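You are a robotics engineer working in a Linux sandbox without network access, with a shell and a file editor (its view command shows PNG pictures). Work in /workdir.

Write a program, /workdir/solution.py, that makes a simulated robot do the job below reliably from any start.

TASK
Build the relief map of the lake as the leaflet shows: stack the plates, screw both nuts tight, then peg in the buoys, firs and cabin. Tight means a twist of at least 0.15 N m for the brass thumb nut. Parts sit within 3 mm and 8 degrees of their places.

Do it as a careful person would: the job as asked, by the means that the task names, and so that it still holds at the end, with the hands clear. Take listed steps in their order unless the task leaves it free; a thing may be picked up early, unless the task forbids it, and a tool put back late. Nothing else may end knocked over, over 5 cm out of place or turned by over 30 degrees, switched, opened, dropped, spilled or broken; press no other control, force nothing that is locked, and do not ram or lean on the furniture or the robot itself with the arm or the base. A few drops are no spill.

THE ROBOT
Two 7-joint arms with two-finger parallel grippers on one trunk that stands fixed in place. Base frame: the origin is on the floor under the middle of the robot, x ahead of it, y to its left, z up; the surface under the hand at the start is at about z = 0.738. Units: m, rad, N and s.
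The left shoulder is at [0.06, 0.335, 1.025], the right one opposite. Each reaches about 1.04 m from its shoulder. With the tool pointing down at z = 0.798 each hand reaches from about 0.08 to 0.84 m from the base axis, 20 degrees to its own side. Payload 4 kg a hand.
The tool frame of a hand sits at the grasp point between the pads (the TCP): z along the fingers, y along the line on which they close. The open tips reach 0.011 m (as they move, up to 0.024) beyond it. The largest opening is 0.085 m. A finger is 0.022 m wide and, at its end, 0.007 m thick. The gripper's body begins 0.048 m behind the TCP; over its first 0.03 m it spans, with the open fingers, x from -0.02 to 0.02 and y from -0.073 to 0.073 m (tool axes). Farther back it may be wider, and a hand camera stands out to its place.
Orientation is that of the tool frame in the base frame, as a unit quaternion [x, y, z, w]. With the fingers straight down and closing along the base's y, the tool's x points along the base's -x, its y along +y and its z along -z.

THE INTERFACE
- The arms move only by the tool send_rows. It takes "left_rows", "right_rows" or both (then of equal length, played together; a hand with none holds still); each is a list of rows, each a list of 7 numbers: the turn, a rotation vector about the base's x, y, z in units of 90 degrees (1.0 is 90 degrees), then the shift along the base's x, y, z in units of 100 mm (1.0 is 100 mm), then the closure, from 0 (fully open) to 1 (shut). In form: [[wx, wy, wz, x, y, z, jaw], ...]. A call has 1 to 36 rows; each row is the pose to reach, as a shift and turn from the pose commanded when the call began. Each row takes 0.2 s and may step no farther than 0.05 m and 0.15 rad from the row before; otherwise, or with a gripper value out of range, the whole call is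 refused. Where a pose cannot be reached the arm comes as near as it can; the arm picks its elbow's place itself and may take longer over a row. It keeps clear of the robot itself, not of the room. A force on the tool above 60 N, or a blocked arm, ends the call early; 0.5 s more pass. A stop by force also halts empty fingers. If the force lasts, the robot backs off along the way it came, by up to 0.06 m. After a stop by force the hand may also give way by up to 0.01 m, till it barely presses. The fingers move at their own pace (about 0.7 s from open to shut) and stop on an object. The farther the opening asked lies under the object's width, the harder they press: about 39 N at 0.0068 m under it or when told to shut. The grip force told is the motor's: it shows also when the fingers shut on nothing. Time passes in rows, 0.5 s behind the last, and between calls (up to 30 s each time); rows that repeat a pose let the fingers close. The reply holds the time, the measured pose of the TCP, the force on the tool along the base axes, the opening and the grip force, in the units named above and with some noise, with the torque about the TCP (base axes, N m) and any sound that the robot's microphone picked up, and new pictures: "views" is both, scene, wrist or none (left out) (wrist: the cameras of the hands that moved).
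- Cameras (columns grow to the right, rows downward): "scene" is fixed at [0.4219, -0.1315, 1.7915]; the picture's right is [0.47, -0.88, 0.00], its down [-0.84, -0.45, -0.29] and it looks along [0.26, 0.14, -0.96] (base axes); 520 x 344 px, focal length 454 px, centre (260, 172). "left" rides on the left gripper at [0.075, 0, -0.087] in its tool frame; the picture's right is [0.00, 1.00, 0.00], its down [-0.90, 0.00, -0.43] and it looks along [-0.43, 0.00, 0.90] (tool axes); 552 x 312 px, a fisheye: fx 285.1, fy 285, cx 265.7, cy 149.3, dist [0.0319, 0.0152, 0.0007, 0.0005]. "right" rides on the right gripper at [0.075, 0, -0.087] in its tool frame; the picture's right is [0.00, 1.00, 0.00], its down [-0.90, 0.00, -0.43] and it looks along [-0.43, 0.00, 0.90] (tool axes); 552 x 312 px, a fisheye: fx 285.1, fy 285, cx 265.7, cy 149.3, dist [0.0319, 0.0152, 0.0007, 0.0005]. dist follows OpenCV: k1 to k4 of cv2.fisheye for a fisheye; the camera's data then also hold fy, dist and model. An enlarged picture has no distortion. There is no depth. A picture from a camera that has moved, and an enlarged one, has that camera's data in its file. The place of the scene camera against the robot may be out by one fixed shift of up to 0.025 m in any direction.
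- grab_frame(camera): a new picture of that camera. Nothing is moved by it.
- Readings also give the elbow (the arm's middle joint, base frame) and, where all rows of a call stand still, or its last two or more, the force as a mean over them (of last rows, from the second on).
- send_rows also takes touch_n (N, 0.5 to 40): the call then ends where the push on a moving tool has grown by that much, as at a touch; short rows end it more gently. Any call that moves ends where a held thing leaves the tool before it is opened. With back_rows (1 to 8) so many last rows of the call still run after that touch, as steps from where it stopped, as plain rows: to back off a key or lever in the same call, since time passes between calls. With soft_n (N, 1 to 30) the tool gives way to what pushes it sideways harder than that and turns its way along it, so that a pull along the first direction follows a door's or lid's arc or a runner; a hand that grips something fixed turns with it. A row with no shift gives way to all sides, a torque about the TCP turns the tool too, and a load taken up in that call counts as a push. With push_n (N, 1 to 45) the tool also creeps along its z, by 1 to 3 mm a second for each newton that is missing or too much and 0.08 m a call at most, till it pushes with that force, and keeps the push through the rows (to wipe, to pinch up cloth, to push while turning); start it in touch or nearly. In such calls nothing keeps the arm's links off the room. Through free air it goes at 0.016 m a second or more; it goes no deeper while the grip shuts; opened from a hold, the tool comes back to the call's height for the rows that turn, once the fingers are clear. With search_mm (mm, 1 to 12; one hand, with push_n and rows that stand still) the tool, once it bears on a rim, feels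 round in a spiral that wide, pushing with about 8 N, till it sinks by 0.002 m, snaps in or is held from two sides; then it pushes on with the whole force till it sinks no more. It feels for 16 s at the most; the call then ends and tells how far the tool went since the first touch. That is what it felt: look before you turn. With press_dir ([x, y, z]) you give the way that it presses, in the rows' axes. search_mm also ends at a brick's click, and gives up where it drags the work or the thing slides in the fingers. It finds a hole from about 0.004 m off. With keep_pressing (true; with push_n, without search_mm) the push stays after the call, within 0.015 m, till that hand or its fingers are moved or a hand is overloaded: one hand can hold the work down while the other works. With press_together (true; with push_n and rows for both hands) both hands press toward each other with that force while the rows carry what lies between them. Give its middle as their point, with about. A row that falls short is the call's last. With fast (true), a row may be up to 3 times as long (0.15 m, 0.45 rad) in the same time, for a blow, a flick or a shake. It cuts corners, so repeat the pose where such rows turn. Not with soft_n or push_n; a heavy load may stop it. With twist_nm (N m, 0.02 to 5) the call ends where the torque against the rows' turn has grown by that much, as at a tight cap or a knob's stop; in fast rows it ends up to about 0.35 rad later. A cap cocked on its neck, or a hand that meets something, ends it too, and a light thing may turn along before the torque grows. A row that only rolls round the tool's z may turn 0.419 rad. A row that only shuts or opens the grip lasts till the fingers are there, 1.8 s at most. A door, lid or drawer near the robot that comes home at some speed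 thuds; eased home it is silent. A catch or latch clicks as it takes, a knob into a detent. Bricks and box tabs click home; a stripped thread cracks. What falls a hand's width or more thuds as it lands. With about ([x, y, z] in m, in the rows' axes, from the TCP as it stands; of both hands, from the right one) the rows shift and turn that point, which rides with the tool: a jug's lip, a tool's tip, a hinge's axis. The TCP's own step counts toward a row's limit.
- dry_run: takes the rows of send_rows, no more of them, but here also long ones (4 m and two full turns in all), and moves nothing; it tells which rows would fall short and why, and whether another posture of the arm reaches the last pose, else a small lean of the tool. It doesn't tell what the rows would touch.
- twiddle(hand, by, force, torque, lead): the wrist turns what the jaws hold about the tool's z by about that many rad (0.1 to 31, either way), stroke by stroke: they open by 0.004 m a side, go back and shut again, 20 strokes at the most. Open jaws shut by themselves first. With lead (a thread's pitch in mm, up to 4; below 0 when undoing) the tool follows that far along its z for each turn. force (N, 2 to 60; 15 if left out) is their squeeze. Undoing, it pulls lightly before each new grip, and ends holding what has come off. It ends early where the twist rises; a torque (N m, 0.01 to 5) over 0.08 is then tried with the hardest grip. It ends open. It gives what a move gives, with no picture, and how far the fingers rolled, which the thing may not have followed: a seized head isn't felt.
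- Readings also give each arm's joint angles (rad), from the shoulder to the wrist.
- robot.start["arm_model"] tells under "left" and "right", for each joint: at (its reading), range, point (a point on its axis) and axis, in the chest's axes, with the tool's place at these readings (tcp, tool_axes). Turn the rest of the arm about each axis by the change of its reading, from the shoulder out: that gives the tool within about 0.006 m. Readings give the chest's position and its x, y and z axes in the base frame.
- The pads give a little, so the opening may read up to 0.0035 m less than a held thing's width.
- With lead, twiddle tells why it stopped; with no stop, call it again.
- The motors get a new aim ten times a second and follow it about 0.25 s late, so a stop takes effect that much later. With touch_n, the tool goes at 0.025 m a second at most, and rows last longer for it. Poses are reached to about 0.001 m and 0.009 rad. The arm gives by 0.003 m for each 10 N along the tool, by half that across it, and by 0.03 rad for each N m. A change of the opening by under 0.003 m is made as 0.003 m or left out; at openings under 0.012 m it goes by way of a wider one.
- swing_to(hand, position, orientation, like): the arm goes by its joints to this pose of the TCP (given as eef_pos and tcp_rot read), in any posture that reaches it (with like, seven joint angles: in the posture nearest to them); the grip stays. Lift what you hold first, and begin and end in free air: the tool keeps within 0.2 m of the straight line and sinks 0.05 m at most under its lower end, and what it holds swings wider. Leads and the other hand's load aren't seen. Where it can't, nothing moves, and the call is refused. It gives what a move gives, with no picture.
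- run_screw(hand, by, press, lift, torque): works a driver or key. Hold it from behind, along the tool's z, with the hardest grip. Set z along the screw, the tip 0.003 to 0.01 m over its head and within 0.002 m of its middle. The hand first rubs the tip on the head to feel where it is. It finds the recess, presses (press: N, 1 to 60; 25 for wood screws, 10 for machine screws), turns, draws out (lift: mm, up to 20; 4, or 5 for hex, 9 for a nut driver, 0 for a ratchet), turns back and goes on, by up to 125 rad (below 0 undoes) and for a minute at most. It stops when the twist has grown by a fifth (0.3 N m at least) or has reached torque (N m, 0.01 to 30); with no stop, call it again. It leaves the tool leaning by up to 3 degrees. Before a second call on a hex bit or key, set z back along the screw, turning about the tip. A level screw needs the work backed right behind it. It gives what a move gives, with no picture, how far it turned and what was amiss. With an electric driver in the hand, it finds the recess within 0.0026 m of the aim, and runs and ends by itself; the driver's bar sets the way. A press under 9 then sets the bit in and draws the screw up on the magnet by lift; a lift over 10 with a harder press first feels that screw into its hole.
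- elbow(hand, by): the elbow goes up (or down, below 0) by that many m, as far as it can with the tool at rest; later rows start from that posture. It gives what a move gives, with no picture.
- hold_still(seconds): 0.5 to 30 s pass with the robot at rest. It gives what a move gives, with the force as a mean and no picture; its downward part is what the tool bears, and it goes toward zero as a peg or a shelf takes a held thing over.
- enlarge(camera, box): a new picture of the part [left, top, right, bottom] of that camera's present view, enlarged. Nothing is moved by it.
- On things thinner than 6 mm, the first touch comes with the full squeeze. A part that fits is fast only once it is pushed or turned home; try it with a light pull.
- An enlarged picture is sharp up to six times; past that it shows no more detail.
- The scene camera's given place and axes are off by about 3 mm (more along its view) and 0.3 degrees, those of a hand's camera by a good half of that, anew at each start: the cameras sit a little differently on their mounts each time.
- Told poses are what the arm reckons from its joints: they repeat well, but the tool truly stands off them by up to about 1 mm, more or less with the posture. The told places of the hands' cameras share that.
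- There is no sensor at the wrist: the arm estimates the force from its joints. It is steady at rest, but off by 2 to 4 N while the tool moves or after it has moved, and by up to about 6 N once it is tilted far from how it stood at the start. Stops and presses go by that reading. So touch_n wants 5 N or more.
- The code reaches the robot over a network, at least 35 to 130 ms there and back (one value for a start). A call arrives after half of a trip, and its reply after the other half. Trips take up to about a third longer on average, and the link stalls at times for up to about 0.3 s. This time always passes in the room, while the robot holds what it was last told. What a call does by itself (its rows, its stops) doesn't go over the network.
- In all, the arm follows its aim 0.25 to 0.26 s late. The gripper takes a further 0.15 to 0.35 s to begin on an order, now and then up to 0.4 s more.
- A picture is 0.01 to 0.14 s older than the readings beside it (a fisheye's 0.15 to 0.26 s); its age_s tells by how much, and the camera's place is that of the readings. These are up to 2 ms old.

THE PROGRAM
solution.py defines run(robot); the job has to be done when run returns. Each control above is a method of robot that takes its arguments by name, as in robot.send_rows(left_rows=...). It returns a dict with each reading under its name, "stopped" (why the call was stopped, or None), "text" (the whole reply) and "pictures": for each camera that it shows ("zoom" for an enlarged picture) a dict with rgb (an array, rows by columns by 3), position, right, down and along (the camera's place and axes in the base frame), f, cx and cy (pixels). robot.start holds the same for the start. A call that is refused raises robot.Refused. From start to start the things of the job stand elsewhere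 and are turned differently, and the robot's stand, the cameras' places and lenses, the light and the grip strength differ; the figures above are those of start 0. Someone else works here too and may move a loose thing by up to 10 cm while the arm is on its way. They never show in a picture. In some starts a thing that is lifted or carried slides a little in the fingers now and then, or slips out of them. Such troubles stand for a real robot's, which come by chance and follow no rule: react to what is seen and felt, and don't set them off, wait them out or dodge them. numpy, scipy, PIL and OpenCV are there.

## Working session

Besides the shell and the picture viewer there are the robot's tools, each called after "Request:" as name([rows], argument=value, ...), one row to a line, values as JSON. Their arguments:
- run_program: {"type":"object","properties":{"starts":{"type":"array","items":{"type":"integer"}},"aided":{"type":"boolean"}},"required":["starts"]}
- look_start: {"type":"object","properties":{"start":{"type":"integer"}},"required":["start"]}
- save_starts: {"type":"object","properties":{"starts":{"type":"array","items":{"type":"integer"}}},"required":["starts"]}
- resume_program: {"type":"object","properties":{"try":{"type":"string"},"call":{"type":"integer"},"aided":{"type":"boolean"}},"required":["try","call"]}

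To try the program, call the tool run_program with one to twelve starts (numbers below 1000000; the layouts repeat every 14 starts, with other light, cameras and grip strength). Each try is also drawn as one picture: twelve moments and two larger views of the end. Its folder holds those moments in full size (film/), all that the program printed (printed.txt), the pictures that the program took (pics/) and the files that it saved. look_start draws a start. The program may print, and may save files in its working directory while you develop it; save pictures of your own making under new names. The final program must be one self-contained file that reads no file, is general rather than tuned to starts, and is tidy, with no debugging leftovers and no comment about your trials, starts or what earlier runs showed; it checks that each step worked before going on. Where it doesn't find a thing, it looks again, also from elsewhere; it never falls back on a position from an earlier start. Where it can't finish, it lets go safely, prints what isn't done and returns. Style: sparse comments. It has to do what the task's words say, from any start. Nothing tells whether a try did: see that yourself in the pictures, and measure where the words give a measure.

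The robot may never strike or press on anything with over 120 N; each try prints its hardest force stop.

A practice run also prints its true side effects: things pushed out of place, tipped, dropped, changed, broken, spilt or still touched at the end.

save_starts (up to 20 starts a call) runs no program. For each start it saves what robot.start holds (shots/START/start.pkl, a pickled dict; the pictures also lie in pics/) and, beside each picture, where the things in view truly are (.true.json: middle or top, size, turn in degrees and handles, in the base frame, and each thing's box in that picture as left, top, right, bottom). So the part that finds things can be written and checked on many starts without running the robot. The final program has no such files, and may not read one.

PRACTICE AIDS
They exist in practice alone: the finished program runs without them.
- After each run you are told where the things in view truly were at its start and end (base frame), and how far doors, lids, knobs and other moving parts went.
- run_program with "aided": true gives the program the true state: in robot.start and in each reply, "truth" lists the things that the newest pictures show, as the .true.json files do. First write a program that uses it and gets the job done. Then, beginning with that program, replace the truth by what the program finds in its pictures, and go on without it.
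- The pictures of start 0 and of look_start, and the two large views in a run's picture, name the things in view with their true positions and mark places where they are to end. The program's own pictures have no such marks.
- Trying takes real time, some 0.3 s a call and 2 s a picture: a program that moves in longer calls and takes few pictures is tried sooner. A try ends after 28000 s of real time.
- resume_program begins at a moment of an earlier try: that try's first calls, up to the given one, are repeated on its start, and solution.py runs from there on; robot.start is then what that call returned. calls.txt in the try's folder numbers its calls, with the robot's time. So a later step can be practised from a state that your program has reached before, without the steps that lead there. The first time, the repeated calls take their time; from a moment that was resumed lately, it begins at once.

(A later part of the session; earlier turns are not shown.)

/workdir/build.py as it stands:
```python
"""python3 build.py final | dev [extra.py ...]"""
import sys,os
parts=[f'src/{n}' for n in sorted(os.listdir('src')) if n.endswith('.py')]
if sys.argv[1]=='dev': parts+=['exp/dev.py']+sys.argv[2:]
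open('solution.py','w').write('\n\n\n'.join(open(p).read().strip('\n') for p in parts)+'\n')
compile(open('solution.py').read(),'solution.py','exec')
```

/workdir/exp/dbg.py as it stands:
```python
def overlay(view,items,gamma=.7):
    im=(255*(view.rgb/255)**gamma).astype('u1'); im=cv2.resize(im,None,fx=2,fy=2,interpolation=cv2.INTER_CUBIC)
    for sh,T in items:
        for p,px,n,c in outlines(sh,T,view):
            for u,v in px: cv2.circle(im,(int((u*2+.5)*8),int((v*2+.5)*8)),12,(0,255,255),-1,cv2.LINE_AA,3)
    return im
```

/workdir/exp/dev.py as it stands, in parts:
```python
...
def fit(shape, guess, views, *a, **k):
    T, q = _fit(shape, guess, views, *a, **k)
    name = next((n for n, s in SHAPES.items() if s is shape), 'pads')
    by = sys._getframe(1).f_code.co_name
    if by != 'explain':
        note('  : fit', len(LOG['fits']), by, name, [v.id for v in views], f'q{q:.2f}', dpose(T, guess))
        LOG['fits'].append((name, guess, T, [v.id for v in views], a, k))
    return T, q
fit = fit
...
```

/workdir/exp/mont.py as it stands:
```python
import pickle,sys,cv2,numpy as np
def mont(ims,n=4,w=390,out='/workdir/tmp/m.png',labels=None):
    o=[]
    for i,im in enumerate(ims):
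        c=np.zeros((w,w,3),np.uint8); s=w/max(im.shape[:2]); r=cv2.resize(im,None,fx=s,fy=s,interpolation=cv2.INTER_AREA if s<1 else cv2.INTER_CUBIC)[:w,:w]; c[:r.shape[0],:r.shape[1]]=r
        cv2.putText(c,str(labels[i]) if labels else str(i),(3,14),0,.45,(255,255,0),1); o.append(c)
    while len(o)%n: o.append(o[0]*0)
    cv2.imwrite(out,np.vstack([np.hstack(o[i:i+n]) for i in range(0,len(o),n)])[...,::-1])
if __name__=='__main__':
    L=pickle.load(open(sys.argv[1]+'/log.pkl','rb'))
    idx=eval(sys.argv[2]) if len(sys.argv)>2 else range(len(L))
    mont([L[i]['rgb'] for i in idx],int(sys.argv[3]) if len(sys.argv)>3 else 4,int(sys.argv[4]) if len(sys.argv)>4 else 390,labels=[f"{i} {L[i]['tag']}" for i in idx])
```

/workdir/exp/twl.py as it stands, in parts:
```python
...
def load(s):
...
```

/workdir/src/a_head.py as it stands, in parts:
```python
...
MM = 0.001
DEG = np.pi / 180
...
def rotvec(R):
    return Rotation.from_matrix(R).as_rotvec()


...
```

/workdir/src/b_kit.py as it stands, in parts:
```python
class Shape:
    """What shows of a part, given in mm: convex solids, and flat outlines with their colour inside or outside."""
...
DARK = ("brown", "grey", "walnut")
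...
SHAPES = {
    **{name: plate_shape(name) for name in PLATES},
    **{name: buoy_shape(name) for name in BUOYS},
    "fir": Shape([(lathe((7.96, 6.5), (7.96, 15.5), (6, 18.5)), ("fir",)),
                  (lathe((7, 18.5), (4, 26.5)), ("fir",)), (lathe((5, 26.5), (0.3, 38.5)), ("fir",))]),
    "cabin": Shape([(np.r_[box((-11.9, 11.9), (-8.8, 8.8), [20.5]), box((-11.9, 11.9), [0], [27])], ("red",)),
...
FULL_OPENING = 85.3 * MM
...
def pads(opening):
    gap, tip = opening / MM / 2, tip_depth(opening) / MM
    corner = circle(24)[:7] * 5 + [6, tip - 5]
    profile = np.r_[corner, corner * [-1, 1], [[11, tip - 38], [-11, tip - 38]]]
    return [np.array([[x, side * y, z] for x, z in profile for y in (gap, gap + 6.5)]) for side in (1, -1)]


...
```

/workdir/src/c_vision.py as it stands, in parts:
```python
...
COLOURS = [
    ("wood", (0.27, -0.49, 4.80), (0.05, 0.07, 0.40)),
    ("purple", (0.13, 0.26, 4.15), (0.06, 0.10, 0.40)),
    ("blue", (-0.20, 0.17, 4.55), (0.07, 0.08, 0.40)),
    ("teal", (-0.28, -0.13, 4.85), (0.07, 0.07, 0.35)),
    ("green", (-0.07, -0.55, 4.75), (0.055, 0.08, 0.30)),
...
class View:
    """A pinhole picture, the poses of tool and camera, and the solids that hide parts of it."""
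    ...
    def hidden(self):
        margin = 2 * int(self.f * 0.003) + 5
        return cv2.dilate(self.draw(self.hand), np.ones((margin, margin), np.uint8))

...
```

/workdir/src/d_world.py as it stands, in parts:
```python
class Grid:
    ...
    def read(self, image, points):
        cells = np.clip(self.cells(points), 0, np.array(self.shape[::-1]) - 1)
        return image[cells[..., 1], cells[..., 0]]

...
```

```bash
cd /workdir && paste <(grep -v "  \. " runs/008_start0/notes.txt) <(grep -v "  \. " runs/008_start17/notes.txt | sed 's/.* d\[/d[/; s/ r.*//') | tr -d ' '
```

```text
#1swingd[0.3,-0.1,0.3]r[0.1,0.2,0.0]	d[0.2,-0.2,0.1]
#2move[0,-80,0]d[0.4,-0.5,0.1]r[0.1,-0.1,-0.1]	d[0.4,-0.2,-0.5]
#2[[0.1,-0.4,0.1],[0.1,-0.3,0.1],[0.1,-0.3,0.1],[-0.0,-0.3,0.1]]	#2[[0.5,0.3,-0.0],[0.5,0.4,-0.1],[0.5,0.4,-0.1],[0.4,0.4,-0.1]]
#3heldd[0.4,-0.2,0.1]r[0.1,-0.1,-0.1]	d[0.3,0.1,-0.3]
#4move[0,80,0]d[-0.3,0.5,0.5]r[0.0,-0.1,0.0]	d[0.0,0.0,0.1]
#4[[-0.4,0.2,0.4],[-0.4,0.2,0.2],[-0.3,-0.0,0.3],[-0.3,-0.2,0.3]]	#4[[0.0,0.7,0.0],[0.1,0.6,-0.1],[0.1,0.6,-0.1],[0.1,0.5,-0.1]]
#5heldd[-0.1,0.0,0.1]r[0.1,-0.1,0.0]	d[0.1,-0.1,-0.4]
#6move[0,0,40]d[-0.4,0.0,-0.1]r[0.1,-0.1,0.0]	d[0.0,0.1,0.3]
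#6[[-0.3,-0.1,0.3],[-0.3,-0.1,0.3],[-0.3,-0.1,0.4],[-0.3,-0.1,0.4]]	#6[[-0.1,0.5,0.0],[-0.1,0.5,0.0],[-0.1,0.5,-0.1],[-0.1,0.5,-0.2]]
#7heldd[-0.4,0.0,-0.0]r[0.1,-0.1,0.0]	d[-0.1,0.2,-0.0]
#8move[0,0,-40]d[0.0,0.1,-0.2]r[0.1,0.0,0.0]	d[-0.3,0.3,-0.6]
#8[[-0.4,-0.0,0.0],[-0.4,0.1,0.0],[-0.3,-0.0,0.1],[-0.3,-0.0,0.1]]	#8[[0.1,0.5,-0.4],[0.2,0.5,-0.3],[0.2,0.5,-0.2],[0.2,0.5,-0.2]]
#9heldd[0.1,0.1,0.0]r[0.1,-0.1,0.0]	d[-0.2,0.2,-0.3]
#10move[-60,0,0]d[-0.5,0.0,-0.3]r[0.1,-0.1,0.0]	d[-0.2,0.1,0.1]
#10[[-0.5,-0.0,0.1],[-0.4,-0.0,0.0],[-0.5,-0.0,-0.1],[-0.4,-0.0,-0.1]]	#10[[-0.0,0.3,0.3],[0.1,0.3,0.4],[0.0,0.3,0.3],[0.0,0.3,0.2]]
#11heldd[-0.3,0.1,-0.4]r[0.1,-0.1,0.0]	d[0.0,0.1,-0.1]
#12move[60,0,0]d[-0.5,0.5,-0.3]r[0.1,0.0,0.0]	d[-0.5,0.5,-0.4]
#12[[-0.4,0.1,0.3],[-0.4,0.0,0.3],[-0.4,0.1,0.3],[-0.4,0.1,0.3]]	#12[[-0.5,0.6,-0.2],[-0.5,0.6,-0.3],[-0.5,0.6,-0.3],[-0.5,0.6,-0.3]]
#13heldd[-0.5,0.3,0.0]r[0.1,-0.1,0.0]	d[-0.6,0.2,-0.3]
#14quick[0,-5,0]d[-0.2,-0.1,0.5]r[0.1,-0.1,0.0]	d[-0.3,0.0,-0.1]
#15quick[0,5,0]d[-0.1,0.2,0.2]r[0.1,-0.1,0.0]	d[0.0,0.6,-0.2]
#16quick[0,0,5]d[-0.3,0.2,0.0]r[0.1,-0.1,0.0]	d[0.5,0.1,0.5]
#17quick[0,0,-5]d[0.0,0.1,-0.1]r[0.1,0.0,0.0]	d[0.0,0.6,-0.2]
#18quick[-5,0,0]d[0.2,0.2,0.3]r[0.1,-0.1,-0.1]	d[0.2,0.1,0.2]
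#19quick[5,0,0]d[0.0,0.3,-0.7]r[0.1,0.0,0.0]	d[0.0,-0.2,0.0]
#20slow[0,-5,0]d[0.0,-0.3,-0.1]r[0.1,0.0,0.0]	d[0.3,0.2,0.0]
#21slow[0,5,0]d[0.1,-0.8,0.0]r[0.1,-0.1,0.0]	d[0.0,-0.1,0.3]
#22slow[0,0,5]d[0.0,0.3,0.2]r[0.1,-0.1,0.0]	d[0.1,-0.2,-0.3]
#23slow[0,0,-5]d[-0.4,0.3,0.1]r[0.1,0.0,0.0]	d[-0.1,0.1,0.2]
#24slow[-5,0,0]d[0.3,-0.3,-0.1]r[0.1,-0.1,0.0]	d[0.0,-0.3,0.0]
#25slow[5,0,0]d[0.1,0.2,-0.5]r[0.1,0.0,0.0]	d[-0.1,0.5,0.1]
#26step11d[0.1,-0.2,-0.3]r[0.1,-0.1,0.0]	d[0.0,0.1,0.2]
#27step11d[-0.3,0.4,-0.1]r[0.1,-0.1,0.0]	d[-0.1,-0.3,0.2]
#28step11d[-0.3,-0.1,-0.2]r[0.1,-0.1,0.0]	d[-0.3,0.2,0.1]
#29step11d[-0.3,-0.5,-0.2]r[0.1,-0.1,0.0]	d[-0.3,-0.3,0.1]
#30step11d[0.1,0.4,-0.1]r[0.1,-0.1,0.0]	d[-0.3,-0.7,0.1]
#31step1-1d[0.5,-0.2,0.1]r[0.1,0.0,-0.1]	d[-0.3,-0.3,0.1]
#32step1-1d[-0.5,-0.2,0.0]r[0.1,-0.1,-0.1]	d[-0.3,0.1,0.1]
#33step1-1d[-0.5,0.3,-0.2]r[0.1,-0.1,0.0]	d[-0.2,-0.6,0.3]
#34step1-1d[0.3,-0.3,-0.3]r[0.1,0.0,-0.1]	d[-0.2,0.0,0.1]
#35step1-1d[0.3,0.2,-0.1]r[0.1,-0.1,0.0]	d[-0.2,0.3,0.2]
#36step1-1d[0.3,0.6,-0.2]r[0.1,-0.1,0.0]	d[-0.2,-0.2,0.1]
#37step1-1d[-0.3,-0.6,0.1]r[0.1,-0.1,-0.1]	d[-0.2,0.3,0.2]
#38step01d[0.4,0.2,0.3]r[0.1,-0.1,0.0]	d[-0.6,0.3,0.2]
#39step01d[-0.2,0.1,0.2]r[0.1,-0.1,0.0]	d[0.2,0.4,0.1]
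#40step01d[-0.6,0.1,0.2]r[0.1,-0.1,0.0]	d[-0.2,0.4,0.3]
#41step01d[0.0,-0.1,-0.8]r[0.1,0.0,0.0]	d[0.3,0.4,0.0]
#42step01d[-0.3,-0.1,-0.3]r[0.1,-0.1,0.0]	d[-0.1,0.4,0.2]
#43step0-1d[0.1,-0.1,-0.5]r[0.1,-0.1,0.0]	d[0.3,0.4,0.2]
#44step0-1d[0.5,-0.1,-0.4]r[0.1,-0.1,0.0]	d[-0.5,0.3,0.4]
#45step0-1d[0.0,0.1,0.5]r[0.1,-0.1,0.0]	d[0.0,0.3,0.2]
#46step0-1d[0.3,0.1,0.0]r[0.1,0.0,0.0]	d[0.4,0.3,0.3]
#47step0-1d[0.3,0.1,0.2]r[0.1,-0.1,0.0]	d[-0.1,0.4,0.5]
#48step0-1d[0.5,-0.1,-0.1]r[0.1,0.0,0.0]	d[0.3,0.4,0.3]
#49step0-1d[0.1,-0.3,0.0]r[0.1,-0.1,0.0]	d[-0.3,0.2,0.3]
#50kickd[-0.1,0.4,-0.4]r[0.1,0.0,0.0]	d[-0.6,-0.3,-0.4]
#51ditherd[-0.2,-0.2,0.1]r[0.1,-0.1,0.0]	d[0.4,-0.1,0.2]
#52kickd[-0.3,0.0,0.0]r[0.1,-0.1,0.0]	d[-0.2,-0.5,0.4]
#53ditherd[-0.1,0.0,-0.4]r[0.1,-0.1,0.0]	d[0.0,0.6,0.0]
#54kickd[-0.9,0.1,0.1]r[0.1,0.0,-0.1]	d[0.3,-0.1,0.0]
#55ditherd[0.1,-0.3,-0.1]r[0.1,0.0,0.0]	d[0.1,0.1,-0.2]
#56kickd[-0.3,0.2,-0.2]r[0.1,0.0,0.0]	d[-0.3,0.4,-0.4]
#57againd[-0.0,0.3,0.2]r[0.1,-0.1,0.0]	d[0.2,0.5,0.2]
#58kickd[-0.5,-0.3,0.5]r[0.1,-0.1,0.0]	d[0.1,-0.3,-0.3]
#59againd[0.3,0.2,0.6]r[0.1,-0.1,0.0]	d[0.3,0.0,0.4]
#60kickd[0.4,0.2,-0.2]r[0.1,0.0,0.0]	d[0.6,0.4,0.0]
#61againd[0.1,-0.4,0.0]r[0.1,-0.1,0.0]	d[0.2,0.4,0.1]
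```

```bash
cd /workdir
cat > exp/seel.py <<'E'
import pickle,time,sys,glob,os
for n in sorted(os.listdir('/workdir/src')): exec(compile(open(f'/workdir/src/{n}').read(),f'src/{n}','exec'))
exec(open('/workdir/exp/dbg.py').read())
from mont import mont
np.set_printoptions(suppress=True,linewidth=200)
pal={'wood':(200,170,120),'purple':(120,0,200),'blue':(0,80,255),'teal':(0,220,220),'green':(100,220,60),'fir':(0,90,0),'red':(255,0,0),'white':(255,255,255),'yellow':(255,255,0),'brass':(255,160,0),'knurl':(255,0,255),'walnut':(110,60,40),'brown':(60,30,0),'patch':(0,0,90),'grey':(110,110,110)}
PAL=np.array([pal.get(c[0],(0,0,0)) for c in COLOURS],'u1')
def mm(v): return np.round(np.array(v)/MM,1).tolist()
def dpose(A,B): return f"d{mm(A[:3,3]-B[:3,3])} r{np.round(rotvec(A[:3,:3]@B[:3,:3].T)/DEG,1).tolist()}"
class Run:
    def __init__(s,r):
        s.dir=r if os.path.isdir(r) else glob.glob('/workdir/runs/%03d_start%s'%(int(r.split('/')[0]),r.split('/')[1]))[0]
        s.L=pickle.load(open(s.dir+'/log.pkl','rb')); s.files=sorted(glob.glob(s.dir+'/pics/*_zoom.png'),key=lambda f:int(os.path.basename(f).split('_')[0]))
    def view(s,i):
        P,a,c=s.L['views'][i]; P=dict(P)
        P['rgb']=cv2.imdecode(s.L['jpg'][P['n']],1) if 'jpg' in s.L else cv2.imread(s.files[P['n']])[...,::-1]
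        return View(P,*a)
    def refit(s,i):
        name,g,T,vs,a,k=s.L['fits'][i]; return fit(SHAPES[name],g,[s.view(v) for v in vs],*a,**k)
def labim(v): return (PAL[v.labels]*(1-.6*v.hidden[...,None])).astype('u1')
E
cat > exp/see.py <<'E'
exec(open('/workdir/exp/seel.py').read())
A=[a for a in sys.argv[1:] if a!='L']; r=Run(A[0]); ims=[];lab=[]
SHAPES['pads']=Shape([(p,DARK) for p in pads(FULL_OPENING)])
if A[1][0]=='v':
    for j in eval(A[1][1:]):
        v=r.view(j); F={f[0]:f for f in r.L['fits'] if j in f[3]}; ims.append(overlay(v,[(SHAPES[f[0]],f[2]) for f in F.values()])); lab.append(f'v{j}')
        if 'L' in sys.argv: ims.append(labim(v)); lab.append('')
else:
  for i in eval(A[1]):
    name,g,T,vs,a,k=r.L['fits'][i]; v=r.view(vs[-1]); ims.append(overlay(v,[(SHAPES[name],T)])); lab.append(f'f{i} v{vs[-1]} {name}')
    if 'L' in sys.argv: ims.append(labim(v)); lab.append('')
mont(ims,int(A[2]) if len(A)>2 else min(4,len(ims)),int(A[3]) if len(A)>3 else 350,labels=lab)
E
python3 exp/see.py 7/0 "[3,7,8,13,14,16]" L
```

```text
(no output)
```

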